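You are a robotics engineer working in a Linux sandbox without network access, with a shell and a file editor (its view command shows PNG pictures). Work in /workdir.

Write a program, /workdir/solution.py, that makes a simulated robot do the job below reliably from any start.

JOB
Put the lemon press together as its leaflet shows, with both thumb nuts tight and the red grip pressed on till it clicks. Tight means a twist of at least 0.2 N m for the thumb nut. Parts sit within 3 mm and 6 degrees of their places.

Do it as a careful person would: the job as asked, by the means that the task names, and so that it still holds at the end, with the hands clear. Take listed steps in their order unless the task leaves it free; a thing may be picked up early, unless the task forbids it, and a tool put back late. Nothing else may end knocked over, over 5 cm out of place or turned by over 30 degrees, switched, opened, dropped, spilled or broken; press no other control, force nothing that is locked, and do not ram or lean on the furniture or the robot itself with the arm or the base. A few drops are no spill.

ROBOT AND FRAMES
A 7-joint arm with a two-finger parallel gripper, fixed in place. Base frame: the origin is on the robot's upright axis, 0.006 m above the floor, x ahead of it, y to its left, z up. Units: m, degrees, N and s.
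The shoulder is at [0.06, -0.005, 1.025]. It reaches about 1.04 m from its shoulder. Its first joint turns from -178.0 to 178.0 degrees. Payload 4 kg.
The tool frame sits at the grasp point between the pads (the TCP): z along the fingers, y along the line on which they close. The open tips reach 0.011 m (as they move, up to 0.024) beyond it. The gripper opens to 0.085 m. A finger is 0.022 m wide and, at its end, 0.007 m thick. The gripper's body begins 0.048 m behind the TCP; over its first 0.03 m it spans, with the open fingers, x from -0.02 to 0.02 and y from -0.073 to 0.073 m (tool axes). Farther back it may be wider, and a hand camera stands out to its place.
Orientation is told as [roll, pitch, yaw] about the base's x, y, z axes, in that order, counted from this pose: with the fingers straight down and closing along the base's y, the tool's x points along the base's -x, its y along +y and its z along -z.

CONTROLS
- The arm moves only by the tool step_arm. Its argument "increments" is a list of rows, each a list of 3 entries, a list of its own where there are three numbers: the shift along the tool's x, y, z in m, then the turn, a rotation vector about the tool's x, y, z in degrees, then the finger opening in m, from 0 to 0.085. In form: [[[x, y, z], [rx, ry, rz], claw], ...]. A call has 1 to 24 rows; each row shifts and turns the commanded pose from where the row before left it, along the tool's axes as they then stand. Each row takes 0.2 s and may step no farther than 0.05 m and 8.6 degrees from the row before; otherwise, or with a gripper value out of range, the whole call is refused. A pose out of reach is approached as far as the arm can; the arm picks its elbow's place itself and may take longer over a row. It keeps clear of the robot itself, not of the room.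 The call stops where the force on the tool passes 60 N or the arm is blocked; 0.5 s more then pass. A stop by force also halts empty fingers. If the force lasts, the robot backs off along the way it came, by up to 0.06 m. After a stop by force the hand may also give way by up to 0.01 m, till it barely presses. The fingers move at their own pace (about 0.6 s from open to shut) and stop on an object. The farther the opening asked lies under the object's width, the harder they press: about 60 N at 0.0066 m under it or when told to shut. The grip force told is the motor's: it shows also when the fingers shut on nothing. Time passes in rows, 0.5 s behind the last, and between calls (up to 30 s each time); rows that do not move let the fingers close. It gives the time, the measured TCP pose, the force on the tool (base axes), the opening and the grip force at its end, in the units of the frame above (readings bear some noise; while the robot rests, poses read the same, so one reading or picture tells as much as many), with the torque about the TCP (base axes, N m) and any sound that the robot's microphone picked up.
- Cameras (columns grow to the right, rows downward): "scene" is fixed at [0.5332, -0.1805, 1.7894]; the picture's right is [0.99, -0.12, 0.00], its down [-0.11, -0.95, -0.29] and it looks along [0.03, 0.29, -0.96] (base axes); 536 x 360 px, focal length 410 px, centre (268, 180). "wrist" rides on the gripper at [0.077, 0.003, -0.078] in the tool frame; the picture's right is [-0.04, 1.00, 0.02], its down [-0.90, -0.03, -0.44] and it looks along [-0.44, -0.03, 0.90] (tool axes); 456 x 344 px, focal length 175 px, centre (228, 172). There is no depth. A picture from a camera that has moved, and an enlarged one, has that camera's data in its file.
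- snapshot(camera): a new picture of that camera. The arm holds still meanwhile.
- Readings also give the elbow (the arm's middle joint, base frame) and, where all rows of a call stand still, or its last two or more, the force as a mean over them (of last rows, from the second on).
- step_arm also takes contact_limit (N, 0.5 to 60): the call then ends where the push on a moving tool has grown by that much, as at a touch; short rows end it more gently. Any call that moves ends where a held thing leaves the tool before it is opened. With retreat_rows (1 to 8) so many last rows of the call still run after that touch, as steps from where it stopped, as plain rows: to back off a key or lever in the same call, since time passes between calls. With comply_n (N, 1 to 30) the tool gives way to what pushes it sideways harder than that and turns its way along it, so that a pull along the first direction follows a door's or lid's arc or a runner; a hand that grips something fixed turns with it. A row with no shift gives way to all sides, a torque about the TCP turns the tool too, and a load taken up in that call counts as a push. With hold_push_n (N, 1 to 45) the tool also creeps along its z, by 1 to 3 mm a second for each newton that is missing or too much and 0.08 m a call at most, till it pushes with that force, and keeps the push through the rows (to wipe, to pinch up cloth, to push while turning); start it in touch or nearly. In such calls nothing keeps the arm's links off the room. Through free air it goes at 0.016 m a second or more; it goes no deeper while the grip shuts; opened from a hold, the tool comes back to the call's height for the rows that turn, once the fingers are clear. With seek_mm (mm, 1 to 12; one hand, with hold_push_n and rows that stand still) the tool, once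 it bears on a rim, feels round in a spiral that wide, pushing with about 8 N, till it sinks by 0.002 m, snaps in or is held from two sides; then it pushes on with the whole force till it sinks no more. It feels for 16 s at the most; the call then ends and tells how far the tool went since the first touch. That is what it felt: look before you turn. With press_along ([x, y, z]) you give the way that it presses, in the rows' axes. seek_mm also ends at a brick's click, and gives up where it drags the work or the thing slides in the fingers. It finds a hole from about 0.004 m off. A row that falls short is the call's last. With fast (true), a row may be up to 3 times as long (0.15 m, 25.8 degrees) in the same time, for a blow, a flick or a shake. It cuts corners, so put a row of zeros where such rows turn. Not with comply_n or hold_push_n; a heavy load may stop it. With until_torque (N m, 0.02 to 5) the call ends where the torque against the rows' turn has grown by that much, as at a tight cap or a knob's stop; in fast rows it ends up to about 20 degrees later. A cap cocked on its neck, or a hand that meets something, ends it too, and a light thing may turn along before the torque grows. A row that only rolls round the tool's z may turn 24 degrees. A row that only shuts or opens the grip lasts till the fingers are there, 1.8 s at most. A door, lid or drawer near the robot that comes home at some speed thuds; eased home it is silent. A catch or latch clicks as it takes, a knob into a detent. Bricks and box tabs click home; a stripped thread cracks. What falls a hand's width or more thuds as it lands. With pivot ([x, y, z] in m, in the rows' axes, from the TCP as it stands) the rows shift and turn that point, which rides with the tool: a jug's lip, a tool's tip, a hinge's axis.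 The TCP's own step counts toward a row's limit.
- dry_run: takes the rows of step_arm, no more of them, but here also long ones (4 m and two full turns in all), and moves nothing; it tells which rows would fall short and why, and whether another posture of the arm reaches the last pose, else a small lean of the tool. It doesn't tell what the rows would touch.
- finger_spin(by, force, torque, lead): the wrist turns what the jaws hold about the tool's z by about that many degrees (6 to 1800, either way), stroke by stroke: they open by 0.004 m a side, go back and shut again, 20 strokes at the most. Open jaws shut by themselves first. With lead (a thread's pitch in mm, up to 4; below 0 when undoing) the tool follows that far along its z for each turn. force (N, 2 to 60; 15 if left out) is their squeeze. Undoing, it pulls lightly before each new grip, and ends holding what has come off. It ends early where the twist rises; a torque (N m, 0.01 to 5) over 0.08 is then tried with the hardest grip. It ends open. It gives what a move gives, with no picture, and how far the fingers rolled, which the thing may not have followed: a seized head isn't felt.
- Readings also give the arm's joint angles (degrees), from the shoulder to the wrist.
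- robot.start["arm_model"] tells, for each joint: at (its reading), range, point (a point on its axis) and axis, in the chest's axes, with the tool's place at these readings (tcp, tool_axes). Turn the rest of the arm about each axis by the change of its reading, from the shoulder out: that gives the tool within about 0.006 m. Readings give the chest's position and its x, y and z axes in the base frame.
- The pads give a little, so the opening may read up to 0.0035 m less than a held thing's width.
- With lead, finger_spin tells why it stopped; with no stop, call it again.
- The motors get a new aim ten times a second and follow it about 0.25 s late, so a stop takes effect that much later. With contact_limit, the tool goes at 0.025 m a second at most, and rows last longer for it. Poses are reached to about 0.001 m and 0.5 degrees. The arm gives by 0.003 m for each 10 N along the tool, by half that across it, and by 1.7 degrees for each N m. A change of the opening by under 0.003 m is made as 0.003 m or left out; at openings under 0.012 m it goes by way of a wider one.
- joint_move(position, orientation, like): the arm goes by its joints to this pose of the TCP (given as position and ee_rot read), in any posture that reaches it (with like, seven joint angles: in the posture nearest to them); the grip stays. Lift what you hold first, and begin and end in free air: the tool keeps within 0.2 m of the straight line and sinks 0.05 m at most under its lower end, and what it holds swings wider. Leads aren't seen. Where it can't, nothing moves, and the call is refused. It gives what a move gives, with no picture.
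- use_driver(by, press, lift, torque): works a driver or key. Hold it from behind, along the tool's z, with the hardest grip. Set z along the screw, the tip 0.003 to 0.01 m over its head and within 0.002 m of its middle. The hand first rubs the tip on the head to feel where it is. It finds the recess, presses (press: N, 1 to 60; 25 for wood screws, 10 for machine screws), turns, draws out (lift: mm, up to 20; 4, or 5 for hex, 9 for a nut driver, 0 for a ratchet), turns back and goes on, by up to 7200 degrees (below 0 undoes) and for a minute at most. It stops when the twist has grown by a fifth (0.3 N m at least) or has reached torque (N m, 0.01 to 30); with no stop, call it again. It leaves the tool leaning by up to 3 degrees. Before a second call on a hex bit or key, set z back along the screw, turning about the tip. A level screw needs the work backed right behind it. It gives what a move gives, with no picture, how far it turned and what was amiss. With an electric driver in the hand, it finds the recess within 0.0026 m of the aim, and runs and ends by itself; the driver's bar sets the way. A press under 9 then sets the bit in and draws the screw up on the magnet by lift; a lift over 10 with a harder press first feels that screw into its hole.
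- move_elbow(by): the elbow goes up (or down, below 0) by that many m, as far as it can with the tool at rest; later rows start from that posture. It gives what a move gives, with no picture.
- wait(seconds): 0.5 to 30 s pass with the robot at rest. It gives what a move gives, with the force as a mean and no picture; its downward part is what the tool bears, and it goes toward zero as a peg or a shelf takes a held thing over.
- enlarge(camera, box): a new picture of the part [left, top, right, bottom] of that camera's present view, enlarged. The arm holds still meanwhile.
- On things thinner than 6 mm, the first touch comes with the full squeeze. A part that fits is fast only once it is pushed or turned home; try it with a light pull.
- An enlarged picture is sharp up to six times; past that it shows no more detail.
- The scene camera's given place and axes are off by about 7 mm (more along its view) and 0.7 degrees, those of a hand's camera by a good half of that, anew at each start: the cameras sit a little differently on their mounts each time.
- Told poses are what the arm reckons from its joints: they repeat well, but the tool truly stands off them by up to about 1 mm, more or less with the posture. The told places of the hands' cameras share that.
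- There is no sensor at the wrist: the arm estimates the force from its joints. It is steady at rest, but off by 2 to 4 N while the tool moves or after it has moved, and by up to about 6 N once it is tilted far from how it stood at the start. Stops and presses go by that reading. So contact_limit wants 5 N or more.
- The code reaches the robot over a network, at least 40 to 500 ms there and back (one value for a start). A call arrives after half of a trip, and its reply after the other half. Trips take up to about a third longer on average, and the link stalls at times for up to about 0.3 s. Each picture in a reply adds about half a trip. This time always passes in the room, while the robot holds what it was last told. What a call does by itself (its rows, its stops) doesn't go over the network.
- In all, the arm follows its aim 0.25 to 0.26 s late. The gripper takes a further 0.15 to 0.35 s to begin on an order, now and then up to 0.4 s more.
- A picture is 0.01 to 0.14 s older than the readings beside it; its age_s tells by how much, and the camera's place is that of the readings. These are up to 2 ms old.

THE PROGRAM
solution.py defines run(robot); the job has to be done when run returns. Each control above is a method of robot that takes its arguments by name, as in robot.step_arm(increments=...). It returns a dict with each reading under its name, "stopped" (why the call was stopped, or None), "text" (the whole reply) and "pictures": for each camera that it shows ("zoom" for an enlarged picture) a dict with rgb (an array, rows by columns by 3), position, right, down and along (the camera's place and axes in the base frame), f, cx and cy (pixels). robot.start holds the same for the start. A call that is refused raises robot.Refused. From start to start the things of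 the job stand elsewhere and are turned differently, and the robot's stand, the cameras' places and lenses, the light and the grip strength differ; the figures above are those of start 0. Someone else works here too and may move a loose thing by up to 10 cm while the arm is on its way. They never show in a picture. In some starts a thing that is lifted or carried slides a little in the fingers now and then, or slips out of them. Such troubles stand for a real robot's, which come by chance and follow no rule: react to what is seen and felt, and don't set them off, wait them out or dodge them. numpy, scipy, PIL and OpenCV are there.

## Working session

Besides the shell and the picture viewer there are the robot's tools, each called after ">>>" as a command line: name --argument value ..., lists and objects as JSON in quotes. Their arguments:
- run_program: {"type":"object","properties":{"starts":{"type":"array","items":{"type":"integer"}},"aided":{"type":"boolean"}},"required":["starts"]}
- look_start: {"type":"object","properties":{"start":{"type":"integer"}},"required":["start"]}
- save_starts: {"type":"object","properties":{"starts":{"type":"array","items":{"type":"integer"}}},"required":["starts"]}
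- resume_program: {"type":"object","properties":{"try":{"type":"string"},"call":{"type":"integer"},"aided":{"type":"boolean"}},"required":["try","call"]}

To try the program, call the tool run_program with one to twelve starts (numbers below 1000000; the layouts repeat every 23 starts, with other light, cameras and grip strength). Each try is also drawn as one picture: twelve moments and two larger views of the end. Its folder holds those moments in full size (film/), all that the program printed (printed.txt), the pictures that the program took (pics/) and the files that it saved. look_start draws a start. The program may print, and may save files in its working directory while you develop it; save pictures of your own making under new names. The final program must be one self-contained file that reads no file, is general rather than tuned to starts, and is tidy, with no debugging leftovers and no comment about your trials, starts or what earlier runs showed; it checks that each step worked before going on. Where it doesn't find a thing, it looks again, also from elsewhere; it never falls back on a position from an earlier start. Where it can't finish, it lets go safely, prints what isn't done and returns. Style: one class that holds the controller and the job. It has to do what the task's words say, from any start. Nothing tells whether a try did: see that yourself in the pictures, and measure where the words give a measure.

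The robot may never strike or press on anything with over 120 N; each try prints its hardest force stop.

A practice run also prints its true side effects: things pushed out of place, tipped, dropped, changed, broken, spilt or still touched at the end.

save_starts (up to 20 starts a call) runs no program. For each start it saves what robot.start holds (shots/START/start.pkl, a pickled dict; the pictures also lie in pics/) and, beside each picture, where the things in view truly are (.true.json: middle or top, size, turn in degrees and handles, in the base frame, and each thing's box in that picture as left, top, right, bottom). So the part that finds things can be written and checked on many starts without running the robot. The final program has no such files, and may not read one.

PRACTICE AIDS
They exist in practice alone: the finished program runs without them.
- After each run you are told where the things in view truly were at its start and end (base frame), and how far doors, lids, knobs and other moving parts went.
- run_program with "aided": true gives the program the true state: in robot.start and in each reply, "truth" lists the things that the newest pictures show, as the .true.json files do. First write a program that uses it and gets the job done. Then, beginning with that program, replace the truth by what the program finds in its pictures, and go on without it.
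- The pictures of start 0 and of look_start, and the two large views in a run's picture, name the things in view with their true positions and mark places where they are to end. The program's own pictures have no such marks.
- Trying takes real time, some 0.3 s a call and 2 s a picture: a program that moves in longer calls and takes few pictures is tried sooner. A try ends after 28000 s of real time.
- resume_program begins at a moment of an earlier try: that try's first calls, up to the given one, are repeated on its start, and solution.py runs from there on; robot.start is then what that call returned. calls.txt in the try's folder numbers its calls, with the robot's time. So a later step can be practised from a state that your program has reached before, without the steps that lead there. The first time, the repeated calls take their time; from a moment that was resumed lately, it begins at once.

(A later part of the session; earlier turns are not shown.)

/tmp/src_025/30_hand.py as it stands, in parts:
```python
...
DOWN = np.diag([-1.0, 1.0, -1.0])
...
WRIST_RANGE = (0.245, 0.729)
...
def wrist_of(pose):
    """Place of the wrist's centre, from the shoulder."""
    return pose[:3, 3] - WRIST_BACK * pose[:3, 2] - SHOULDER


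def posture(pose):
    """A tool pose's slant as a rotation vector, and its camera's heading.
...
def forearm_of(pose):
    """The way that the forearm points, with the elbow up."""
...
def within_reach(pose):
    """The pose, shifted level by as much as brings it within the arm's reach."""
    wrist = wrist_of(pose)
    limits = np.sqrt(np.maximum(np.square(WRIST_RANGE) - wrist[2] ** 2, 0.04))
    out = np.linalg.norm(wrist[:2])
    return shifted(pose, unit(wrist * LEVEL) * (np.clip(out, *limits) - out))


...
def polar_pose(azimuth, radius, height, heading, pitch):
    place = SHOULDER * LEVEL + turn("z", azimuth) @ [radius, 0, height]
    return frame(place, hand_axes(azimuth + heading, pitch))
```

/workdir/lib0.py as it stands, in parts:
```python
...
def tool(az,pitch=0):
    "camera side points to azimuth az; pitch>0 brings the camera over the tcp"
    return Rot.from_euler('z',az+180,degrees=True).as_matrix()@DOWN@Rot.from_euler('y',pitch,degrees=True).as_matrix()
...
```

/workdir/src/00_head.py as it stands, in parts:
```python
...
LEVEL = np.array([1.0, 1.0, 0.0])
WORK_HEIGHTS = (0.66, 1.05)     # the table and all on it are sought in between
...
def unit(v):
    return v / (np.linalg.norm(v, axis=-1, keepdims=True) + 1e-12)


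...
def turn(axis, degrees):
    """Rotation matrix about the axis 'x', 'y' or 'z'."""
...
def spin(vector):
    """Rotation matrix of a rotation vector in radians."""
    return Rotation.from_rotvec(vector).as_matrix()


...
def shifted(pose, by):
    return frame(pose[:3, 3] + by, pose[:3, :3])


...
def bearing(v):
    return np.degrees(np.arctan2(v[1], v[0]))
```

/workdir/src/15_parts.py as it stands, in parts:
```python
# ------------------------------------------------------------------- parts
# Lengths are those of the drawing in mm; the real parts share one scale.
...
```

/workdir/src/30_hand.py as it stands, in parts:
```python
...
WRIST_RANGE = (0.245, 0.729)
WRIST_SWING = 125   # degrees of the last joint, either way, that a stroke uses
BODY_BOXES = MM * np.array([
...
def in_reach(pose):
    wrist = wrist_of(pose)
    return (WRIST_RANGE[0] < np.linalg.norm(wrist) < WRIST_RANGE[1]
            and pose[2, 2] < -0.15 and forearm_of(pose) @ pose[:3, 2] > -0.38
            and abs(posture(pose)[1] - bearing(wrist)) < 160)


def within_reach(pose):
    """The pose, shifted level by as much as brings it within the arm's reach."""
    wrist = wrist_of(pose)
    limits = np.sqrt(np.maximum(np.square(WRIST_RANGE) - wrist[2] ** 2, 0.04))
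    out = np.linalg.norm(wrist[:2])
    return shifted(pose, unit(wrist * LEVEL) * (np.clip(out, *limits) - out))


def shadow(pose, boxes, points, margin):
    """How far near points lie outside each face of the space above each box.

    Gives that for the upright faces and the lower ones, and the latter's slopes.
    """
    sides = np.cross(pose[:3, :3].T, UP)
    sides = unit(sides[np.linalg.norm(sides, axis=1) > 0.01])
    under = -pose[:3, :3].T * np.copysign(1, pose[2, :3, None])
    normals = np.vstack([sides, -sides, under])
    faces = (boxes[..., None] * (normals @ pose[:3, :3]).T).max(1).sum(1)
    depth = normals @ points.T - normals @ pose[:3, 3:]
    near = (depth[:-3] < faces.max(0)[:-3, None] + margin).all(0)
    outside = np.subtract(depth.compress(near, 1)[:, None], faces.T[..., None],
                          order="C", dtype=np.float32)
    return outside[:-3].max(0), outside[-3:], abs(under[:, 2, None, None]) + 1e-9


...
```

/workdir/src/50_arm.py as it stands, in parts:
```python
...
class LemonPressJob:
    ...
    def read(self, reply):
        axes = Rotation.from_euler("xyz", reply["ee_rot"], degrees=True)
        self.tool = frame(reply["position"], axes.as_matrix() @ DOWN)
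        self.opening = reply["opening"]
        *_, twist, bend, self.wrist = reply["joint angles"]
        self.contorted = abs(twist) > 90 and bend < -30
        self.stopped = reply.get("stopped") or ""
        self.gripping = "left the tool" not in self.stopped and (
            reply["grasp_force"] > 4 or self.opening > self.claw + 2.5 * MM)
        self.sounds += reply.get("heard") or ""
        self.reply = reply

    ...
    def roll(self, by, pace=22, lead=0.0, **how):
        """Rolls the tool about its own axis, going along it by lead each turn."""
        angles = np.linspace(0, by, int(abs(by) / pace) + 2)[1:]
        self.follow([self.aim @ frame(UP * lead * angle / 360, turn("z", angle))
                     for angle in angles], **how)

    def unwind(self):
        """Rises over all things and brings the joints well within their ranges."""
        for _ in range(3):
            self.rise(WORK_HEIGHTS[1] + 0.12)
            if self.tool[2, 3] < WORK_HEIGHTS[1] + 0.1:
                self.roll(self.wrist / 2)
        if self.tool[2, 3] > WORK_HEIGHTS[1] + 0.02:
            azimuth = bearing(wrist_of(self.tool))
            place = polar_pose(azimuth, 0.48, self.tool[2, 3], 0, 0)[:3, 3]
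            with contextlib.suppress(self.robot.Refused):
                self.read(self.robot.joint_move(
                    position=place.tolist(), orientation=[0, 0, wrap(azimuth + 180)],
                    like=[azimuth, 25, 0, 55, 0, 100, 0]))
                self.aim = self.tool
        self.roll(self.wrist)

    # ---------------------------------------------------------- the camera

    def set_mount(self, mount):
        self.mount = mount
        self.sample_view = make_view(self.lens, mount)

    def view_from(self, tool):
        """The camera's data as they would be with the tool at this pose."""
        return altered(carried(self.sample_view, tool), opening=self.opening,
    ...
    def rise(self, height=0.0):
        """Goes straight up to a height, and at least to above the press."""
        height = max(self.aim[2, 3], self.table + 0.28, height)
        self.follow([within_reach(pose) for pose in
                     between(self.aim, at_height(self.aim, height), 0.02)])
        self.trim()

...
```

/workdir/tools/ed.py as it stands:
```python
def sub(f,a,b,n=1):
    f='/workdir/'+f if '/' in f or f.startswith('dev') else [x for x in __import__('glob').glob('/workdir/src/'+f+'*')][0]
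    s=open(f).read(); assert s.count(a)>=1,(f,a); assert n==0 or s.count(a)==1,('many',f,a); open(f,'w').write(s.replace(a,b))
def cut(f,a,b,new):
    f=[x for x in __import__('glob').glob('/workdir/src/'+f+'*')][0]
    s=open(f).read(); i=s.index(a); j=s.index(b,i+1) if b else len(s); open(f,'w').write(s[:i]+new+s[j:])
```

View /workdir/start0/pics/000_scene.png

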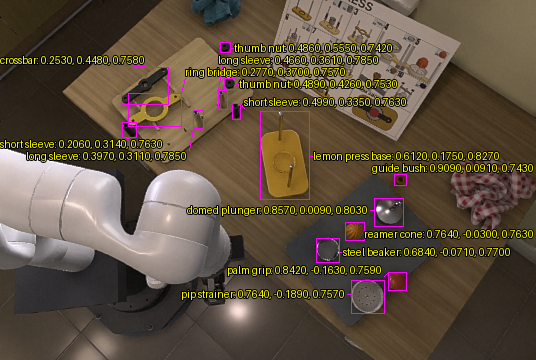

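```bash
cd /workdir && cat dev_log.py dev_drop.py tools/build.sh tools/E.sh tools/t_flip.py tools/ed.py; ls runs | tail -20
```

```text
import pickle, time, sys, traceback
np.set_printoptions(suppress=True,linewidth=200,precision=2)
LOG=[]; TRUTH={}; LF=open('log.txt','w'); T0=time.time(); CUR=[None]
def log(*a):
    print(*[round(float(x),3) if isinstance(x,(float,np.floating)) else x for x in a],file=LF,flush=True)
def vs_truth(b):
    ts=TRUTH.get(b.name.replace('base','lemon press base'))
    if not (ts and b.solid is KINDS[b.name].solid): return ''
    c=middle_of(b); t=min(ts,key=lambda t:np.linalg.norm(c-t['centre'])); return f"vs truth {((c-t['centre'])/MM).round(1)} tilt {t['tilt']}"
def spy_fit(name):
    inner=globals()[name]
    def outer(a,*args,**k):
        f=sys._getframe(1); top='self' in f.f_locals; f=f.f_back if f.f_code.co_name[0]=='<' else f
        if top and name=='best_fit': a=list(a)
        b=inner(a,*args,**k)
        if top:
            if name=='best_fit': a=a[len(a)>3]
            R=CUR[0].tool[:3,:3] if f.f_code.co_name=='sight_held' else np.eye(3)
            log(f"  {f.f_code.co_name}.{name} {a.name if a.solid is KINDS[a.name].solid else 'rod'} p{len(LOG)-1} d={((b.pose-a.pose)[:3,3]@R/MM).round(1)} r={np.degrees(rotvec(b.pose[:3,:3]@a.pose[:3,:3].T)@R).round(1)} lean {lean(b.pose):.0f} sup {b.support:.2f} weak {b.weakest:.2f} ev {b.evidence:.0f}",vs_truth(b))
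        return b
    globals()[name]=outer
for _n in ('fit','best_fit','measure'): spy_fit(_n)
_mbp=mount_by_pads
def mount_by_pads(p,m):
    n=_mbp(p,m); log('  mount',(m/MM).round(1),'pads add',((n-m)/MM).round(1)); return n
class Spy:
    def __init__(s,robot):
        s.robot=robot; s.start=robot.start; s.Refused=robot.Refused; s.n=0; s.note(robot.start)
    def note(s,r):
        if r.get('truth'):
            d={}
            for t in r['truth']: d.setdefault(t['name'],[]).append(t)
            for n,ts in d.items():
                old=TRUTH.get(n,[])
                if len(ts)==1 and len(old)==2:
                    ts=ts+[max(old,key=lambda o:np.linalg.norm(np.subtract(o['centre'],ts[0]['centre'])))]
                TRUTH[n]=ts
    def __getattr__(s,name):
        def call(**k):
            s.n+=1; r=getattr(s.robot,name)(**k); s.note(r)
            if 'position' in r:
                f=sys._getframe(1); st=[]; j=CUR[0]; aim=j.aim
                while f and f.f_code.co_name!='run': st.append(f.f_code.co_name); f=f.f_back
                ex={a:b for a,b in r.items() if (a in ('stopped','heard') or 'reach' in a) and b}
                e=inv(aim)@frame(r['position'],Rotation.from_euler('xyz',r['ee_rot'],degrees=True).as_matrix()@DOWN)
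                log(f"#{s.n} t{r['time']:.0f} {'<'.join([x for x in st if x not in ('follow','move','outer')][:2])} n{len(k.get('increments',[]))} {(np.array(r['position'])/MM).round(1)} e{(aim[:3,:3]@e[:3,3]/MM).round(1)} {np.degrees(np.linalg.norm(rotvec(e[:3,:3]))):.1f} F{np.round(r['contact_force']).astype(int)} o{r['opening']/MM:.1f} g{r['grasp_force']:.0f}",*(['T',r['torque'][2],'w',r['joint angles'][6]] if 'roll' in st else [np.round(r['joint angles']).astype(int)] if st[1] in ('travel','unwind','raise_elbow') or name=='joint_move' else []),ex or '')
            return r
        return call
def wrap_method(name,before=None,after=None):
    inner=getattr(LemonPressJob,name)
    def outer(self,*a,**k):
        if before: before(self,*a)
        try: r=inner(self,*a,**k)
        except Exception as e:
            if name=='advance': log('!!!!!',a[0].name,repr(e))
            raise
        if after: after(self,r,*a)
        return r
    setattr(LemonPressJob,name,outer)
S_=lambda ts:[(t.name,t.pose.copy(),t.scale) for t in ts if t]
def _after_picture(self,p,*a):
    f=sys._getframe(2)
    while f.f_code.co_name in ('view','<listcomp>','outer'): f=f.f_back
    q=dict(p,rgb=cv2.imencode('.png',np.ascontiguousarray(p['rgb'],np.uint8))[1],tag=f'{getattr(self,"tag","")} {f.f_code.co_name}'.strip(),n=self.robot.n,mount=self.mount.copy(),truth=dict(TRUTH),held=S_(self.in_hand()),press=S_(self.press()),loose=S_(self.loose)); del q['load']; LOG.append(q)
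STATES={}
def _before_advance(self,st):
    if getattr(self,'st',None) is not st: self.st=st; self.tag=st.name.split()[-1]; log('=====',st.name,'cpu',int(time.process_time()))
    STATES[self.robot.n]=dict(aim=self.aim,claw=self.claw,mount=self.mount,table=self.table,spots=self.spots.copy(),lens=dict(self.lens,rgb=None),press=S_(self.press()),loose=S_(self.loose),held=S_([self.held]),aside=self.held and self.held.aside,strayed=S_([self.strayed]),leaflet=self.leaflet and (self.leaflet.pose,self.leaflet.solid.skin),step=STEPS.index(st))
wrap_method('picture',after=_after_picture)
wrap_method('advance',before=_before_advance)
wrap_method('choose',after=lambda s,w,*a: log('  plan',w.part.name,'cost',w.cost,'pitch',w.pitch,'open',w.opening,'aside',w.aside,'lean',lean(w.pose),'r',apart(w.pose,frame(SHOULDER))))
wrap_method('take_stock',after=lambda s,r,*a: [log('  stock',t.name,(middle_of(t)/MM).round(),'lean %.0f merit %.2f'%(lean(t.pose),getattr(t,'merit',-1)),vs_truth(t)) for t in s.loose]+[log('  MISSING',n) for n in KINDS if s.missing(n)])
wrap_method('finds',after=lambda s,r,sp,name,tilts,least: least!=.2 and log('  finds',name,'p%d'%(len(LOG)-1),'least',least,'cpu',int(time.process_time()),*[f'lean {lean(t.pose):.0f} merit {t.merit:.2f} '+vs_truth(t) for t in r]))
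wrap_method('insert',before=lambda s,st,seat,drop: log('  insert drop',drop),after=lambda s,r,st,*a: log('  foot',(s.foot()-s.base.pose[2,3])/s.base.scale/MM,'of',st.foot/MM))
wrap_method('sight_nut',after=lambda s,r,nut: log('  nutz %.1f'%((nut.pose[2,3]-s.base.pose[2,3]-.178*s.base.scale)/MM)))
def main(j): j.work()
def resume(j):
    ss=[(pickle.load(open(f'/workdir/runs/{r}/states.pkl','rb'))[n],n) for r,n in RESUME]
    s,j.robot.n=min(ss,key=lambda s:np.abs(s[0]['aim']-j.tool).sum()); T=lambda k:[make_thing(*t) for t in s[k]]
    j.robot.n+=2
    j.aim,j.claw,j.table,j.spots=s['aim'],s['claw'],s['table'],s['spots']; j.lens=dict(s['lens'],rgb=j.lens['rgb']); j.set_mount(s['mount'])
    if np.abs(j.aim-j.tool).max()>.005: j.aim=j.tool
    j.base,*j.seated=T('press'); j.loose=T('loose'); j.strayed=(T('strayed') or [None])[0]
    if s['held']: j.held=altered(T('held')[0],aside=s['aside'],tilts=(0,))
    if s['leaflet']: j.leaflet=SimpleNamespace(pose=s['leaflet'][0],solid=SimpleNamespace(skin=s['leaflet'][1]),scale=3)
    j.survey=lambda:None; inner=j.carry_out
    j.carry_out=lambda st: inner(st) if STEPS.index(st)>=s['step'] else None
    j.work()
def run(robot):
    spy=Spy(robot)
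    resumed=robot.start.get('time',1)>0
    if resumed: spy.start=dict(robot.wait(seconds=.5),pictures=robot.snapshot(camera='wrist')['pictures'])
    j=CUR[0]=LemonPressJob(spy)
    try: resume(j) if resumed and RESUME else main(j)
    except Exception: log(traceback.format_exc()); print(traceback.format_exc()[-500:])
    log('real',time.time()-T0,'cpu',time.process_time())
    pickle.dump(LOG,open('log.pkl','wb')); pickle.dump(STATES,open('states.pkl','wb'))
RESUME=None
def true_of(t):
    return min(TRUTH[t.name],key=lambda q:np.linalg.norm(middle_of(t)-q['centre']))
_att=attitude_of
def attitude_of(t,views,others):
    f=_att(t,views,others); q=true_of(f)
    log(f'  attitude {f.name} p{len(LOG)-2} lean {lean(f.pose):.0f} sup {f.support:.2f} odds {f.odds:.0f}',vs_truth(f))
    if abs(lean(f.pose)-q['tilt'])>120 and overturned(f) and np.linalg.norm(middle_of(f)-q['centre'])<.02:
        f=max((measure(g,views,others) for g in overturned(f)),key=lambda g:g.odds); log('!!!!! FLIPMISS',f.support,f.odds)
    return f
def recover(j,st):
    j.balked=[]
    for _ in range(13):
        try:
            if j.held and j.held.aside: j.set_aside()
            elif j.held:
                log('!!!!! RECOVERED',st.name,vs_truth(j.in_hand()[0])); j.set_aside(); return
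            else: j.fetch(st)
        except RuntimeError as e:
            log('!!!!!',st.name,e)
            if not j.held: j.rise()
    log('!!!!! GAVE UP',st.name)
    if j.held: j.let_down()
    j.strayed=None
def drop(j,st,tilts,height):
    global resting_tilts
    parts=[p for p in j.loose if p.name==st.name and not any(p is h for h in j.hide)]; keep=resting_tilts
    spot=shifted(j.free_spot(),UP*height); j.balked=[]
    def plan(parts):
        global resting_tilts
        for tilt in tilts:
            resting_tilts=lambda p:(tilt,-tilt)
            way=j.best_way(parts,spot,range(-180,180,10),True)
            if way: log('  droptilt',tilt); return way
        log('!!!!! nodrop',st.name)
    try:
        way=plan(parts)
        if not way: return False
        j.claw=way.opening; j.inspect(way); way=plan([way.part])
        if not way: return False
        j.take(way)
        c,twist,_=j.placing(j.held,inv(j.held.pose),spot,j.obstacles(),j.held.tilts)
        if twist is not None: j.travel(j.tool_for(spot@twist,.01))
        part,=j.in_hand(); j.held=None; j.set_claw(OPEN); j.follow([j.aim]*3); j.move(j.aim@frame(-UP*.04),.02); j.rise(); j.strayed=part
        j.hide=[p for p in j.loose if p.name==st.name]
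    except RuntimeError as e:
        log('!!!!! dropfail',e); j.hide=[]
        if j.held: j.held.tilts=[0,10,-10,20,-20,30,-30]
        else: j.rise()
    finally: resting_tilts=keep
    return True
def main(j):
    j.survey(); inner=j.choose
    j.choose=lambda parts,st: inner([p for p in parts if not any(p is h for h in j.hide)] or parts,st)
    k=int(j.base.pose[0,3]*1e5)%2; T=(170,150,130,110,95,80,60,0)
    for name,tilts,h,want in [('thumb nut',T,.01,150),('guide bush',T,.01,150),('palm grip',T,.01,150)]+[[('reamer cone',T[2:],.02,60),('long sleeve',(70,50,30),.03,60)],[('steel beaker',T[4:],.01,60),('short sleeve',(70,50,30),.05,60)]][k]:
        st=next(s for s in STEPS if s.name==name); j.tag=name.split()[-1]; log('=====',name); j.hide=[]
        for n in range(3):
            if not drop(j,st,tilts,h) or j.held: break
            try: j.search(name)
            except RuntimeError as e: log('!!!!!',e)
            if max(q['tilt'] for q in TRUTH[name])>want: break
        log('!!!!! START',name,[q['tilt'] for q in TRUTH[name]]); recover(j,st)
    j.withdraw()
#!/bin/bash
# build.sh [dev|final] [extra files]
cd /workdir; m=$1; shift
if [ "$m" = final ]; then cat src/*.py > solution.py; else cat src/*.py dev_log.py "$@" > solution.py; fi
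python3 -c "import ast;ast.parse(open('solution.py').read())" && wc -l solution.py
#!/bin/bash
# E.sh NNN : compact events per start
for d in /workdir/runs/$1_*; do echo "$(basename $d): $(grep '!!!!!\|Traceback\|Error' $d/log.txt | sed "s/!!!!! //; s/RuntimeError//; s/vs truth.*tilt/tilt/; s/thumb nut/nut/; s/guide bush/bush/; s/palm grip/grip/; s/reamer cone/cone/; s/steel beaker/beaker/; s/the fingers did not get round it/NOTROUND/; s/it is not where it was seen/NOTTHERE/; s/it is nowhere to be seen/NOWHERE/; s/it sits askew in the fingers/ASKEW/; s/it slipped out of the fingers/SLIP/; s/the arm was stopped on its way/ARMSTOP/; s/[()'\"]//g" | uniq -c | sed 's/^ *1 //; s/^ *\([0-9]*\) /\1x /' | paste -sd'|')"; done
exec(open('/workdir/tools/common.py').read())
import time
for run in sys.argv[1:]:
    L=loadlog(run); out=[]
    idx=[i for i,p in enumerate(L) if p['tag'].endswith('inspect')][::2]
    for i in idx:
        V=[logview(L[i]),logview(L[i+1])]
        mid=np.mean([v.tool[:3,3] for v in V],0); t=min(V[0].loose,key=lambda t:np.linalg.norm((middle_of(t)-mid)[:2]))
        if 180 not in KINDS[t.name].fallen: continue
        oth=[o for o in V[0].loose+V[0].press if o is not t and apart(o.pose,t.pose)<.2]
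        a=max((measure(g,V,oth) for g in rocked(t)),key=lambda f:f.support)
        b=max((measure(g,V,oth) for g in overturned(a)),key=lambda f:f.support)
        q=min(L[i]['truth'][t.name],key=lambda q:np.linalg.norm(middle_of(t)-q['centre']))
        print(run,i,f"{t.name.split()[-1]:9s} true {q['tilt']:3d} | {lean(a.pose):3.0f} {a.support:.2f} {a.weakest:.2f} {a.evidence:3.0f} {a.odds:4.0f} | {lean(b.pose):3.0f} {b.support:.2f} {b.weakest:.2f} {b.evidence:3.0f} {b.odds:4.0f}")
def sub(f,a,b,n=1):
    f='/workdir/'+f if '/' in f or f.startswith('dev') else [x for x in __import__('glob').glob('/workdir/src/'+f+'*')][0]
    s=open(f).read(); assert s.count(a)>=1,(f,a); assert n==0 or s.count(a)==1,('many',f,a); open(f,'w').write(s.replace(a,b))
def cut(f,a,b,new):
    f=[x for x in __import__('glob').glob('/workdir/src/'+f+'*')][0]
    s=open(f).read(); i=s.index(a); j=s.index(b,i+1) if b else len(s); open(f,'w').write(s[:i]+new+s[j:])
024_start46
024_start47
024_start49
024_start50
025_start69
025_start71
025_start73
025_start75
025_start77
025_start79
026_start75
027_start73
028_start71
029_start69
029_start70
029_start72
029_start74
029_start76
029_start78
029_start80
```

```bash
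cd /workdir && cat tools/common.py | head -40; time python3 tools/t_flip.py 029_69 029_70 029_72 029_78 024_47 024_46 024_49 2>&1 | tail -70
```

```text
import glob,pickle,sys,os
os.environ.setdefault('OPENBLAS_NUM_THREADS','1')
exec(compile(''.join(open(f).read() for f in sorted(glob.glob('/workdir/src/*.py'))),'ALL','exec'))
_mv=make_view
def make_view(p,m): return _mv({'load':[],**p},m)
np.set_printoptions(suppress=True,linewidth=170,precision=4)
def oldviews(run,mount):
    L=pickle.load(open(run+'/log.pkl','rb'))
    out=[]
    for v in L:
        v=dict(v,tool=frame(v['tp'],v['tR']),opening=.085); w=make_view(v,np.array(mount)*1e-3); w.tag=v['tag']; w.truth=v['truth']; out.append(w)
    return out
def draw(things,view,sc=1.0,others=(),gain=True,crop=None,size=300):
    im=view.rgb[:,:,::-1].astype(np.float32)
    if gain: im=255*np.clip(im/np.percentile(im,99.5),0,1)**.7
    im=im.astype(np.uint8); o=np.zeros(2)
    if crop is not None:
        u=project(view,to_world(crop,crop.solid.skin[:,:3]))[0]; u=np.clip(u,0,im.shape[1::-1]); h=max((u.max(0)-u.min(0)).max()*.65,12); o=(u.max(0)+u.min(0))/2-h; sc=size/2/h
        im=cv2.warpAffine(im,np.array([[sc,0,(.5-o[0])*sc-.5],[0,sc,(.5-o[1])*sc-.5]]),(size,size),flags=cv2.INTER_CUBIC)
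    else: im=cv2.resize(im,None,fx=sc,fy=sc,interpolation=cv2.INTER_CUBIC)
    for t in things:
        m=edge_matches(t,view,1*MM,others)
        if m is None: continue
        ok=(m.quality*np.exp(-.5*(m.offset/np.hypot(.6*m.size,t.rough)[:,None])**2)).max(1)
        for p,k in zip(m.pixels,ok):
            q=np.round((p+.5-o)*sc-.5).astype(int); cv2.rectangle(im,tuple(map(int,q)),tuple(map(int,q+(1 if im.shape[0]>400 else 0))),(0,255,0) if k>.35 else (255,0,255),-1)
    return im
def mosaic(ims,cols,out='/workdir/pics/m.png'):
    H=max(i.shape[0] for i in ims); W=max(i.shape[1] for i in ims)
    m=np.zeros(((len(ims)+cols-1)//cols*H,cols*W,3),np.uint8)
    for k,i in enumerate(ims): m[k//cols*H:k//cols*H+i.shape[0],k%cols*W:k%cols*W+i.shape[1]]=i
    cv2.imwrite(out,m)
def label(im,s):
    cv2.putText(im,s,(3,12),0,0.42,(0,0,0),3); cv2.putText(im,s,(3,12),0,0.42,(0,255,255),1); return im
def shapefit(build,par,free,groups,iters=5,rough=.2*MM,fd=None):
    """groups: list of (pose, views, scale); fits shape params `free` and each group's xyz+yaw"""
    par=dict(par); fd=leeway(4,4,0,3) if fd is None else fd
    T=[SimpleNamespace(solid=build(SimpleNamespace(**par)),pose=g[0],scale=g[2],rough=rough) for g in groups]
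    T=[fit(t,g[1],fd,4*MM) for t,g in zip(T,groups)]; p0=np.array([par[k] for k in free],float); nf=len(fd)
    for it in range(iters):
029_70 205 beaker    true   0 |   0 0.70 0.66 141   51 | 173 0.37 0.24  40   -9
029_70 222 beaker    true  87 |  87 0.67 0.65 230   76 |  99 0.44 0.32  74   -1
029_70 227 beaker    true   0 |   1 0.66 0.56 185   58 | 175 0.44 0.33  73   -1
029_72 47 nut       true   0 |   0 0.84 0.65  31   14 | 179 0.56 0.43  33    7
029_72 64 nut       true  95 |   0 0.62 0.54  23    6 | 180 0.65 0.51  37   11
029_72 81 nut       true 180 |   0 0.57 0.52  63   13 | 179 0.63 0.60 145   42
029_72 98 nut       true  90 |  90 0.67 0.64  75   25 |  90 0.31 0.26  59  -27
029_72 101 nut       true  90 |  90 0.70 0.68  78   28 |  90 0.32 0.27  62  -24
029_72 104 nut       true  90 |  90 0.70 0.67  78   28 |  90 0.32 0.26  61  -25
029_72 121 nut       true   0 |   0 0.71 0.66  78   28 | 179 0.27 0.25  63  -42
029_72 126 bush      true   0 |   0 0.74 0.70 135   53 | 180 0.36 0.29  64  -15
029_72 173 bush      true  68 |  69 0.77 0.70  41   17 | 112 0.66 0.46  24    8
029_72 176 bush      true  68 |  69 0.72 0.68  40   15 | 111 0.63 0.47  23    7
029_72 179 bush      true  68 |  69 0.70 0.52  24    8 | 112 0.60 0.42   9    2
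029_72 182 bush      true  68 |  69 0.65 0.62 136   41 | 110 0.39 0.35  77  -12
029_72 186 bush      true  90 |  69 0.11 0.05  22  -72 |  90 0.37 0.29  64  -13
029_72 189 bush      true  90 |  90 0.39 0.33  77  -11 |  91 0.59 0.56 106   25
029_72 192 bush      true  90 |  91 0.66 0.62 122   39 |  90 0.39 0.29  66  -11
029_72 195 bush      true  90 |  91 0.00 0.00   0    0 |  89 0.00 0.00   0    0
029_72 209 bush      true  90 |  90 0.83 0.50   5    2 |  90 0.48 0.05   3    0
029_72 212 bush      true  90 |  91 0.65 0.60 126   38 |  90 0.37 0.28  68  -14
029_72 216 bush      true  90 |  91 0.62 0.58 120   32 |  90 0.35 0.27  63  -18
029_72 219 bush      true  90 |  91 0.00 0.00   0    0 |  89 0.00 0.00   0    0
029_72 233 bush      true  90 |  90 0.80 0.50   5    2 |  89 0.75 0.50   5    2
029_72 236 grip      true   0 |   0 0.72 0.66  73   27 | 178 0.34 0.23  56  -18
029_72 253 grip      true 180 |  41 0.67 0.48  42   14 | 140 0.38 0.23  42   -8
029_72 270 grip      true   0 |   0 0.79 0.76  84   37 | 175 0.44 0.39  91   -1
029_72 285 grip      true   0 |   0 0.81 0.78  86   38 | 177 0.45 0.43  91   -0
029_72 290 beaker    true   0 |   0 0.68 0.57 165   56 | 179 0.44 0.29  33   -0
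029_72 307 beaker    true  87 |  87 0.62 0.39 111   30 |  94 0.44 0.17  51   -2
029_72 312 beaker    true   0 |   0 0.70 0.66 198   71 | 176 0.34 0.25  55  -19
029_78 47 nut       true   0 |   0 0.82 0.67  22   10 | 180 0.65 0.50  25    8
029_78 64 nut       true  90 |  91 0.87 0.45  10    5 |  92 0.59 0.06   8    2
029_78 81 nut       true 180 |   0 0.60 0.57  65   16 | 180 0.67 0.64 152   50
029_78 96 nut       true 180 |   0 0.60 0.58  67   17 | 180 0.69 0.66 158   54
029_78 101 bush      true   0 |   0 0.77 0.74 135   56 | 180 0.40 0.32  70   -8
029_78 118 bush      true  68 |  69 0.67 0.60 106   35 | 112 0.36 0.30  64  -16
029_78 135 bush      true 180 | 179 0.68 0.65 121   40 |   0 0.44 0.40  81   -2
029_78 152 bush      true  68 |  69 0.66 0.62 132   41 | 111 0.37 0.30  67  -15
029_78 169 bush      true   0 |   0 0.77 0.73 145   60 | 180 0.43 0.37  86   -3
029_78 174 grip      true   0 |   0 0.87 0.73  48   23 | 178 0.55 0.35  51   10
029_78 191 grip      true   0 |   0 0.90 0.75  52   26 | 177 0.53 0.35  53    8
029_78 208 grip      true   0 |   0 0.89 0.73  53   26 | 175 0.54 0.33  57    9
029_78 225 grip      true 180 |   0 0.83 0.81  89   41 | 179 0.78 0.74 161   69
029_78 242 grip      true  47 |  48 0.84 0.75  90   42 | 135 0.42 0.42  90   -6
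029_78 247 grip      true   0 |   0 0.83 0.79  88   40 | 176 0.43 0.41  89   -4
024_47 75 beaker    true   0 |   0 0.76 0.67 215   87 | 175 0.40 0.31  65   -8
024_47 105 strainer  true   0 |   0 0.76 0.71 349  142 | 178 0.38 0.27 150  -27
024_47 199 bush      true   0 |   0 0.70 0.65 135   48 | 179 0.46 0.40 100    2
024_47 215 nut       true   0 |   0 0.81 0.77  90   40 | 178 0.30 0.28  69  -35
024_47 319 nut       true   0 |  92 0.11 0.03   3  -10 |  90 0.15 0.04   3   -5
024_47 327 nut       true  25 |  99 0.62 0.04  28    8 |  81 0.45 0.02  23   -0
024_47 330 nut       true  25 | 100 0.56 0.05  44    9 |  80 0.45 0.02  40    0
024_47 333 nut       true  25 | 101 0.51 0.03  42    5 |  78 0.53 0.02  38    6
024_47 336 nut       true  25 |  99 0.05 0.03   6  -44 |  73 0.06 0.05   9  -60
024_47 344 nut       true  25 |  26 0.72 0.70  81   31 | 153 0.30 0.28  70  -34
024_47 349 nut       true   0 |   0 0.81 0.79  91   41 | 178 0.32 0.30  74  -30
024_47 360 nut       true 180 |   0 0.56 0.52  63   13 | 179 0.66 0.63 151   49
024_46 75 beaker    true   0 |   0 0.73 0.66 208   80 | 175 0.38 0.30  63  -11
024_46 105 strainer  true   0 |   0 0.77 0.73 353  147 | 177 0.36 0.27 144  -34
024_46 202 bush      true   0 |   0 0.71 0.68  57   21 | 179 0.65 0.57  58   18
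024_46 218 nut       true   0 |   0 0.70 0.65  77   27 | 179 0.28 0.26  65  -40
024_46 316 nut       true   0 |   0 0.74 0.71  82   32 | 179 0.30 0.27  69  -36
024_46 412 grip      true   0 |   0 0.80 0.73  74   32 | 178 0.40 0.34  71   -8
024_49 75 beaker    true   0 |   0 0.65 0.59 183   56 | 175 0.38 0.30  62  -12
024_49 105 strainer  true   0 |   0 0.65 0.60 300   92 | 178 0.33 0.27 130  -46
024_49 263 bush      true   0 |   0 0.69 0.66 134   46 | 179 0.48 0.43 105    7
024_49 279 nut       true   0 |   0 0.76 0.75  83   34 | 177 0.28 0.25  63  -38
024_49 351 nut       true   0 |   0 0.76 0.75  84   34 | 179 0.31 0.29  71  -32
024_49 421 grip      true   0 |   0 0.80 0.75  73   32 | 175 0.42 0.36  76   -6
real	0m16.300s
user	0m15.978s
sys	0m0.300s
```

```bash
cd /workdir && grep -n -B14 -m1 'stopped on its way' runs/029_start80/log.txt | cut -c1-230; grep -n -B10 -m1 'stopped on its way' runs/029_start72/log.txt | cut -c1-230;  grep -n -B10 -m1 'stopped on its way' runs/029_start74/log.txt | cut -c1-230; tools/E.sh 029
```

```text
58-#87 t141 travel<drop n24 [ 452.1 -297.3  795.5] e[ 1.  -0.   1.6] 0.3 F[ 2  0 -1] o27.6 g42 [-14  73  36  48  -8 101  39] 
59-#88 t143 set_claw<drop n1 [ 452.1 -297.4  795.6] e[ 0.2 -0.1  0.3] 0.1 F[ 2  0 -1] o84.8 g0 
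60-#89 t144 drop<main n3 [ 452.1 -297.4  795.6] e[ 0.2 -0.1  0.3] 0.1 F[ 2  0 -1] o84.8 g0 
61-#90 t145 drop<main n2 [ 479.1 -297.2  823.7] e[-0.7 -0.3 -0.3] 0.1 F[ 2  0 -1] o84.8 g0 
62-#91 t147 rise<drop n11 [ 479.7 -297.4  906. ] e[   4.6   -2.6 -124. ] 0.4 F[ 2  0 -1] o84.8 g0 {'out of reach, approached as far as the arm can': 'row 5 (row 5: joint 6 at its end (1 is at the shoulder); short by 0.012 m and 0.
63-#92 t148 travel<look_round n18 [ 480.4 -297.9  912.5] e[ 223.4  118.9 -126.5] 76.3 F[ 2  0 -1] o84.8 g0 [-17  68  32  33  -2 118  40] {'out of reach, approached as far as the arm can': 'row 1 (row 1: joint 6 at its end (1 is at
64-#93 t149 rise<unwind n13 [ 480.3 -297.4  919.6] e[  61.   -27.2 -250.4] 0.7 F[ 2  1 -1] o84.8 g0 {'out of reach, approached as far as the arm can': 'row 1 (row 1: joint 6 at its end (1 is at the shoulder); short by 0.013 m and 
65-#94 t150 roll<unwind n1 [ 480.5 -297.4  919.3] e[ 0.2 -0.  -0.3] 0.2 F[ 2  0 -2] o84.8 g0 T 0.0 w 21.2 
66-#95 t151 rise<unwind n13 [ 479.8 -297.8  926.2] e[  58.8  -27.  -243.8] 0.5 F[ 3  1 -2] o84.8 g0 {'out of reach, approached as far as the arm can': 'row 1 (row 1: joint 6 at its end (1 is at the shoulder); short by 0.013 m and 
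67-#96 t152 roll<unwind n1 [ 480.  -297.7  926.1] e[ 0.2  0.1 -0.1] 0.5 F[ 2  0 -1] o84.8 g0 T 0.16 w 10.9 
68-#97 t153 rise<unwind n13 [ 480.4 -297.4  932.5] e[  58.6  -25.8 -237.5] 0.8 F[3 1 0] o84.8 g0 {'out of reach, approached as far as the arm can': 'row 1 (row 1: joint 6 at its end (1 is at the shoulder); short by 0.012 m and 1.0
69-#98 t154 roll<unwind n1 [ 480.5 -297.7  933. ] e[ 0.1 -0.3  0.5] 0.5 F[ 2 -1  0] o84.8 g0 T 0.1 w 6.0 
70-#99 t155 roll<unwind n1 [ 480.1 -297.8  932.5] e[-0.3 -0.4 -0. ] 0.4 F[ 2  0 -1] o84.8 g0 T 0.14 w -0.6 
71-#100 t156 travel<look_round n21 [ 481.3 -297.5  939.8] e[224.3 119.3 -99.2] 107.5 F[ 2  0 -2] o84.8 g0 [-16  65  35  35  -4 118   0] {'out of reach, approached as far as the arm can': 'row 1 (row 1: joint 6 at its end (1 is at 
72:!!!!! the arm was stopped on its way
263-#313 t514 set_claw<drop n1 [503.8   4.7 774. ] e[-0.1  0.1  0.1] 0.1 F[0 0 1] o85.1 g0 
264-#314 t516 drop<main n3 [503.8   4.7 774. ] e[-0.1  0.1  0.1] 0.1 F[0 0 1] o85.1 g0 
265-#315 t517 drop<main n3 [475.4 -11.6 797.2] e[-0.2  0.2  0.3] 0.2 F[0 0 1] o85.1 g0 
266-#316 t520 rise<drop n11 [ 475.   -12.1 1012.1] e[-0.6 -0.3 -0.4] 0.2 F[ 0 -1  0] o85.1 g0 
267-#317 t524 travel<look_round n17 [ 486.7 -180.5 1020.9] e[ 0.7  0.2 -0.6] 0.2 F[0 0 2] o85.1 g0 [-36  29  -8  76 171 -84 -56] 
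268-#318 t526 rise<unwind n8 [ 485.7 -181.  1169.8] e[-0.3 -0.2 -0.2] 0.1 F[-2  0  0] o85.1 g0 
269-#319 t527 rise<unwind n1 [ 485.5 -181.1 1169.5] e[-0.4 -0.2 -0.5] 0.2 F[-2  0  1] o85.1 g0 
270-#320 t528 rise<unwind n1 [ 485.5 -181.1 1169.6] e[-0.2 -0.1 -0.4] 0.1 F[-2  0  1] o85.1 g0 
271-#322 t530 roll<unwind n3 [ 486.  -181.1 1169.5] e[ 0.4 -0.1 -0.3] 0.3 F[1 1 1] o85.1 g0 T -0.02 w -5.3 
272-#323 t535 travel<look_round n24 [ 486.7 -180.  1090.4] e[ 0.8  0.9 11.2] 21.9 F[-1  0  1] o85.1 g0 [-41  28 -18  65 175 -95 176] {'out of reach, approached as far as the arm can': 'row 22 (row 22: joint 5, 7 at its end (1 is a
273:!!!!! the arm was stopped on its way
648-#763 t1036 set_claw<drop n1 [ 311.8 -238.6  784.2] e[-0.  -0.3  0.2] 0.1 F[-4  4 -2] o85.1 g0 
649-#764 t1037 drop<main n3 [ 311.8 -238.6  784.2] e[-0.  -0.3  0.2] 0.1 F[-4  3 -2] o85.1 g0 
650-#765 t1038 drop<main n3 [ 274.2 -238.3  797.3] e[-0.1  0.1 -0.5] 0.2 F[-2  3 -4] o85.1 g0 
651-#766 t1041 rise<drop n11 [ 274.3 -237.3 1010.9] e[-0.   1.1 -0.1] 0.2 F[-3  4 -4] o85.1 g0 
652-#767 t1045 travel<look_round n17 [ 165.2 -353.7 1019.7] e[ 0.5 -0.3 -0.4] 0.2 F[0 1 0] o85.1 g0 [-100   19  -24   92  176  -79  -52] 
653-#768 t1047 rise<unwind n8 [ 164.9 -353.6 1169.9] e[ 0.2 -0.2 -0.1] 0.3 F[-1  1 -1] o85.1 g0 
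654-#769 t1048 rise<unwind n1 [ 164.9 -353.4 1169.9] e[ 0.1  0.1 -0.1] 0.1 F[-1  1 -1] o85.1 g0 
655-#770 t1048 rise<unwind n1 [ 164.9 -353.3 1169.9] e[ 0.1  0.2 -0.1] 0.1 F[-1  1 -1] o85.1 g0 
656-#772 t1050 roll<unwind n3 [ 165.  -353.3 1170.3] e[0.1 0.1 0.3] 0.1 F[0 0 1] o85.1 g0 T 0.08 w -2.2 
657-#773 t1055 travel<look_round n24 [ 165.7 -353.2 1092.3] e[ 0.9  0.2 11.5] 23.3 F[-2 -1  0] o85.1 g0 [-104   17  -30   82  176  -92  175] {'out of reach, approached as far as the arm can': 'row 22 (row 22: joint 5, 7 at its end
658:!!!!! the arm was stopped on its way
029_start69: START nut [0, 180]|FLIPMISS 0.512 12.748|RECOVERED nut tilt 0|START bush [180]|RECOVERED bush tilt 0|START grip [180]|RECOVERED grip tilt 0|ARMSTOP|START cone [83]|2x cone the hand cant get at it|11x cone NOWHERE|GAVE UP cone|START long sleeve [90, 0]|RECOVERED long sleeve tilt 90
029_start70: START nut [180, 26]|FLIPMISS 0.475 6.243|RECOVERED nut tilt 0|START bush [180]|bush NOTTHERE|RECOVERED bush tilt 0|3x dropfail NOTROUND|START grip [0]|RECOVERED grip tilt 4|START beaker [87]|RECOVERED beaker tilt 0|START short sleeve [0, 90]|RECOVERED short sleeve tilt 90
029_start72: START nut [0, 180]|FLIPMISS 0.474 6.295|2x nut NOTROUND|RECOVERED nut tilt 0|ARMSTOP|nodrop bush|START bush [68]|7x bush NOTROUND|bush NOTTHERE|3x bush NOTROUND|bush NOTTHERE|bush NOTROUND|GAVE UP bush|START grip [180]|FLIPMISS 0.377 -8.123|grip NOTTHERE|RECOVERED grip tilt 0|START beaker [87]|RECOVERED beaker tilt 0|START short sleeve [90, 0]|RECOVERED short sleeve tilt 90
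029_start74: START nut [0, 0]|RECOVERED nut tilt 0|dropfail SLIP|START bush [170]|RECOVERED bush tilt 0|START grip [180]|RECOVERED grip tilt 0|grip SLIP|RECOVERED grip tilt 0|ARMSTOP|START cone [90]|cone SLIP|5x cone the hand cant get at it|cone NOWHERE|cone the hand cant get at it|2x cone NOWHERE|GAVE UP cone|3x dropfail NOTTHERE|START long sleeve [0, 0]|RECOVERED long sleeve tilt 0
029_start76: dropfail NOTTHERE|START nut [0, 90]|nut NOTTHERE|RECOVERED nut tilt 0|2x dropfail NOTROUND|START bush [90]|4x bush NOTROUND|bush NOTTHERE|3x bush NOTROUND|bush NOTTHERE|4x bush NOTROUND|GAVE UP bush|START grip [90]|5x grip the hand cant get at it|6x grip NOWHERE|GAVE UP grip|START cone [90]|RECOVERED cone tilt 0|START long sleeve [90, 0]|long sleeve the hand cant get at it|long sleeve NOTTHERE|RECOVERED long sleeve tilt 90
029_start78: START nut [180, 0]|FLIPMISS 0.497 12.028|nut NOTTHERE|RECOVERED nut tilt 180|nut nothing bears it|RECOVERED nut tilt 180|nut nothing bears it|RECOVERED nut tilt 180|nut nothing bears it|RECOVERED nut tilt 180|nut nothing bears it|RECOVERED nut tilt 180|nut nothing bears it|RECOVERED nut tilt 180|nut nothing bears it|RECOVERED nut tilt 180|START bush [180]|RECOVERED bush tilt 0|START grip [180]|RECOVERED grip tilt 0|START cone [180]|RECOVERED cone tilt 180|START long sleeve [0, 90]|RECOVERED long sleeve tilt 90|long sleeve nothing bears it|RECOVERED long sleeve tilt 85|long sleeve nothing bears it|RECOVERED long sleeve tilt 86|long sleeve nothing bears it|RECOVERED long sleeve tilt 86|long sleeve nothing bears it|RECOVERED long sleeve tilt 85
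029_start80: ARMSTOP|nodrop nut|START nut [0, 0]|3x nut ARMSTOP|RECOVERED nut tilt 0|START bush [180]|bush NOTTHERE|RECOVERED bush tilt 0|START grip [180]|RECOVERED grip tilt 0|START cone [146]|RECOVERED cone tilt 0|cone SLIP|cone the hand cant get at it|RECOVERED cone tilt 1|START long sleeve [0, 90]|RECOVERED long sleeve tilt 90
```

```bash
cd /workdir && cp -r src /tmp/src_029 && cat > /tmp/e.py <<'EOF'
exec(open('/workdir/tools/ed.py').read())
cut('30','def within_reach','def shadow','''def within_reach(pose):
    """The pose, shifted level and stood up by as much as the arm needs."""
    for _ in range(20):
        wrist = wrist_of(pose)
        limits = np.sqrt(np.maximum(np.square(WRIST_RANGE) - wrist[2] ** 2, 0.04))
        out = np.linalg.norm(wrist[:2])
        pose = shifted(pose, unit(wrist * LEVEL) * (np.clip(out, *limits) - out))
        if forearm_of(pose) @ pose[:3, 2] > SHARPEST_BEND:
            break
        pose[:3, :3] = spin(-0.08 * posture(pose)[0]) @ pose[:3, :3]
    return pose


''')
sub('30','''            and pose[2, 2] < -0.15 and forearm_of(pose) @ pose[:3, 2] > -0.38
''','''            and pose[2, 2] < -0.15
            and forearm_of(pose) @ pose[:3, 2] > SHARPEST_BEND
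''')
sub('30','''WRIST_SWING =''','''SHARPEST_BEND = np.cos(np.radians(112))     # of the tool against the forearm
WRIST_SWING =''')
cut('50','    def unwind','    # ------','''    def unwind(self):
        """Rises over all things and brings the joints well within their ranges.

        A wrist that is bent backward gets there by way of being nearly straight.
        """
        for _ in range(3):
            self.rise(WORK_HEIGHTS[1] + 0.1)
            if self.tool[2, 3] > WORK_HEIGHTS[1] + 0.08:
                break
            self.roll(self.wrist / 2)
        azimuth = bearing(wrist_of(self.tool))
        pose = polar_pose(azimuth, 0.62, WORK_HEIGHTS[1] + 0.1, 0, 48)
        wrists = [(np.copysign(170, self.swivel), -28)] * self.contorted + [(0, 28)]
        for swivel, bend in wrists if self.tool[2, 3] > WORK_HEIGHTS[1] else []:
            axes = Rotation.from_matrix(pose[:3, :3] @ turn("z", swivel) @ DOWN)
            with contextlib.suppress(self.robot.Refused):
                self.read(self.robot.joint_move(
                    position=pose[:3, 3].tolist(),
                    orientation=axes.as_euler("xyz", degrees=True).tolist(),
                    like=[azimuth, 13, 0, 90, swivel, bend, 0]))
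                self.aim = self.tool
        self.roll(self.wrist)

''')
sub('50','''        *_, twist, bend, self.wrist = reply["joint angles"]
        self.contorted = abs(twist) > 90 and bend < -30''','''        *_, self.swivel, bend, self.wrist = reply["joint angles"]
        self.contorted = abs(self.swivel) > 90 and bend < -30''')
EOF
python3 /tmp/e.py; grep -n "can't get" runs/029_start74/log.txt runs/029_start76/log.txt runs/029_start80/log.txt | head -20; grep -B3 -m1 "can't get" runs/029_start74/log.txt | cut -c1-200; sed -n 40,80p tools/common.py | grep -A8 'def loadlog\|def logview'
```

```text
runs/029_start74/log.txt:742:!!!!! reamer cone the hand can't get at it
runs/029_start74/log.txt:758:!!!!! reamer cone the hand can't get at it
runs/029_start74/log.txt:775:!!!!! reamer cone the hand can't get at it
runs/029_start74/log.txt:806:!!!!! reamer cone the hand can't get at it
runs/029_start74/log.txt:823:!!!!! reamer cone the hand can't get at it
runs/029_start74/log.txt:944:!!!!! reamer cone the hand can't get at it
runs/029_start76/log.txt:594:!!!!! palm grip the hand can't get at it
runs/029_start76/log.txt:614:!!!!! palm grip the hand can't get at it
runs/029_start76/log.txt:634:!!!!! palm grip the hand can't get at it
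runs/029_start76/log.txt:655:!!!!! palm grip the hand can't get at it
runs/029_start76/log.txt:694:!!!!! palm grip the hand can't get at it
runs/029_start76/log.txt:967:!!!!! long sleeve the hand can't get at it
runs/029_start80/log.txt:578:!!!!! reamer cone the hand can't get at it
#898 t1201 descend<set_aside n4 [405.5 -31.4 788.3] e[0.3 0.4 6.6] 0.2 F[-2  3  0] o16.3 g54 {'stopped': "stopped in row 3: the force on the tool changed by as much as was asked; the commanded pose no
#899 t1202 set_claw<release n1 [405.5 -31.4 788.3] e[ 0.3  0.4 -0. ] 0.2 F[-1  3 -1] o22.4 g0 
#900 t1204 draw_off<release n5 [405.5 -31.5 822.6] e[0.3 0.3 0.2] 0.1 F[-2  2 -3] o22.4 g0 
!!!!! reamer cone the hand can't get at it
```

```bash
cd /workdir && grep -A8 'def loadlog' tools/common.py; grep -n 'finds\|plan\|!!!!' runs/029_start74/log.txt | sed -n '/START reamer/,/GAVE/p' | head -20 | cut -c1-170; grep -n 'finds\|plan\|!!!!' runs/029_start76/log.txt | sed -n '/GAVE UP guide/,/GAVE UP palm/p' | head -14 | cut -c1-170; grep -n 'finds\|plan\|!!!!' runs/029_start80/log.txt | sed -n '/START reamer/,/START long/p' | head -20 | cut -c1-170; cat /tmp/v7.py
```

```text
def loadlog(run):
    if not os.path.exists(run): run=glob.glob('/workdir/runs/*'+run.replace('_','_start'))[0]
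    return pickle.load(open(run+'/log.pkl','rb'))
def logpic(p): return dict(p,rgb=cv2.imdecode(p['rgb'],1)) if p['rgb'].ndim<3 else p
def logview(p,mount=None):
    v=make_view(logpic(p),p['mount'] if mount is None else mount); v.tag=p['tag']; v.truth=p['truth']
    for k in ('held','press','loose'): setattr(v,k,[make_thing(*t) for t in p.get(k,[])])
    return v
659:!!!!! START reamer cone [90]
679:  finds reamer cone p339 least 0.15 cpu 128 lean 0 merit 0.28 vs truth [-5.8 -0.6 10.7] tilt 90
686:  finds reamer cone p345 least 0.4 cpu 130 lean 89 merit 0.60 vs truth [-0.5 -1.3 -0.3] tilt 90
687:  plan reamer cone cost 20.76 pitch 90 open 0.058 aside True lean 89.354 r 0.236
691:  plan reamer cone cost 17.291 pitch 80 open 0.058 aside True lean 85.508 r 0.237
703:!!!!! reamer cone it slipped out of the fingers
711:  finds reamer cone p356 least 0.15 cpu 133 lean 0 merit 0.59 vs truth [ 0.2 -0.7 -1.5] tilt 0
718:  finds reamer cone p362 least 0.4 cpu 135 lean 0 merit 0.50 vs truth [-0.3 -0.9  0.3] tilt 0
719:  plan short sleeve cost 24.288 pitch 60 open 0.034 aside True lean 89.913 r 0.303
723:  plan short sleeve cost 24.376 pitch 60 open 0.034 aside True lean 90.195 r 0.304
742:!!!!! reamer cone the hand can't get at it
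750:  finds reamer cone p373 least 0.15 cpu 139 lean 0 merit 0.42 vs truth [ 0.4 -0.7 -1.5] tilt 0
757:  finds reamer cone p379 least 0.4 cpu 140 lean 0 merit 0.42 vs truth [-0.  -1.   0.2] tilt 0
758:!!!!! reamer cone the hand can't get at it
766:  finds reamer cone p385 least 0.15 cpu 142 lean 0 merit 0.29 vs truth [ 0.1 -0.7 -1.1] tilt 0
773:  finds reamer cone p391 least 0.4 cpu 144
774:  finds reamer cone p391 least 0.25 cpu 149 lean 0 merit 0.32 vs truth [-0.2 -0.9  0.2] tilt 0
775:!!!!! reamer cone the hand can't get at it
789:  finds reamer cone p397 least 0.15 cpu 150 lean 0 merit 0.21 vs truth [ 0.1 -0.6 -1.5] tilt 0
796:  finds reamer cone p403 least 0.4 cpu 152
460:!!!!! GAVE UP guide bush
491:  finds palm grip p217 least 0.15 cpu 144 lean 0 merit 0.43 vs truth [-0.5  0.6 -1.3] tilt 0
498:  finds palm grip p223 least 0.4 cpu 146 lean 0 merit 0.72 vs truth [-0.7  0.5 -0.5] tilt 0
528:  finds palm grip p234 least 0.15 cpu 151 lean 54 merit 0.49 vs truth [-1.5  0.7  0.1] tilt 47
535:  finds palm grip p240 least 0.4 cpu 153 lean 52 merit 0.69 vs truth [-1.5  0.5  0.8] tilt 47
564:  finds palm grip p251 least 0.15 cpu 156 lean 52 merit 0.22 vs truth [-1.5  1.3 -1.6] tilt 90
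571:  finds palm grip p257 least 0.4 cpu 159 lean 89 merit 0.60 vs truth [-0.8  0.2  0. ] tilt 90
572:!!!!! START palm grip [90]
573:  plan palm grip cost 41.599 pitch -90 open 0.055 aside True lean 89.408 r 0.498
577:  plan thumb nut cost 0.349 pitch 0 open 0.043 aside True lean 0.182 r 0.459
594:!!!!! palm grip the hand can't get at it
602:  finds palm grip p268 least 0.15 cpu 162 lean 63 merit 0.21 vs truth [-1.6  0.3 -1.9] tilt 90
609:  finds palm grip p274 least 0.4 cpu 164 lean 89 merit 0.51 vs truth [-1.2 -0.4  0.2] tilt 90
610:  plan palm grip cost 41.007 pitch -90 open 0.055 aside True lean 89.122 r 0.498
506:!!!!! START reamer cone [146]
507:  plan reamer cone cost 37.981 pitch -90 open 0.057 aside True lean 145.203 r 0.525
513:  plan reamer cone cost 37.615 pitch -90 open 0.057 aside True lean 145.278 r 0.525
536:  finds reamer cone p253 least 0.15 cpu 96 lean 0 merit 0.58 vs truth [-0.4  0.7  0.1] tilt 0
543:  finds reamer cone p259 least 0.4 cpu 98 lean 0 merit 0.51 vs truth [-0.4  0.1  1.3] tilt 0
544:  plan reamer cone cost 1.852 pitch 0 open 0.057 aside False lean 0.0 r 0.579
548:  plan reamer cone cost 1.661 pitch 0 open 0.057 aside False lean 0.0 r 0.579
559:!!!!! RECOVERED reamer cone vs truth [-0.7  0.4  1.3] tilt 0
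561:!!!!! reamer cone it slipped out of the fingers
569:  finds reamer cone p270 least 0.15 cpu 100 lean 0 merit 0.27 vs truth [-0.1  0.8  0. ] tilt 0
576:  finds reamer cone p276 least 0.4 cpu 101
577:  finds reamer cone p276 least 0.25 cpu 106 lean 35 merit 0.41 vs truth [-10.9 -45.2  -8.9] tilt 0
578:!!!!! reamer cone the hand can't get at it
586:  finds reamer cone p282 least 0.15 cpu 108 lean 0 merit 0.32 vs truth [-0.1  1.   0.5] tilt 0
593:  finds reamer cone p288 least 0.4 cpu 109
594:  finds reamer cone p288 least 0.25 cpu 114 lean 0 merit 0.39 vs truth [-0.4  0.7  0.9] tilt 0
595:  plan reamer cone cost 9.659 pitch 10 open 0.057 aside False lean 0.0 r 0.477
600:  plan reamer cone cost 9.603 pitch 10 open 0.057 aside False lean 0.0 r 0.477
611:!!!!! RECOVERED reamer cone vs truth [-0.1  0.8 -0.2] tilt 1
646:  finds long sleeve p304 least 0.15 cpu 119
exec(open('/workdir/tools/common.py').read())
ims=[]
for a in sys.argv[1:]:
    run,*idx=a.split(','); L=loadlog(run)
    for i in idx: ims.append(label(draw([],logview(L[int(i)]),.7),f'{run} {i} '+L[int(i)]['tag']))
    del L
mosaic(ims,4)
```

```bash
cd /workdir && python3 /tmp/v7.py 029_74,370,373,376 029_76,265,268,272 029_80,267,270,273,276,285,288
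```

```text
(no output)
```

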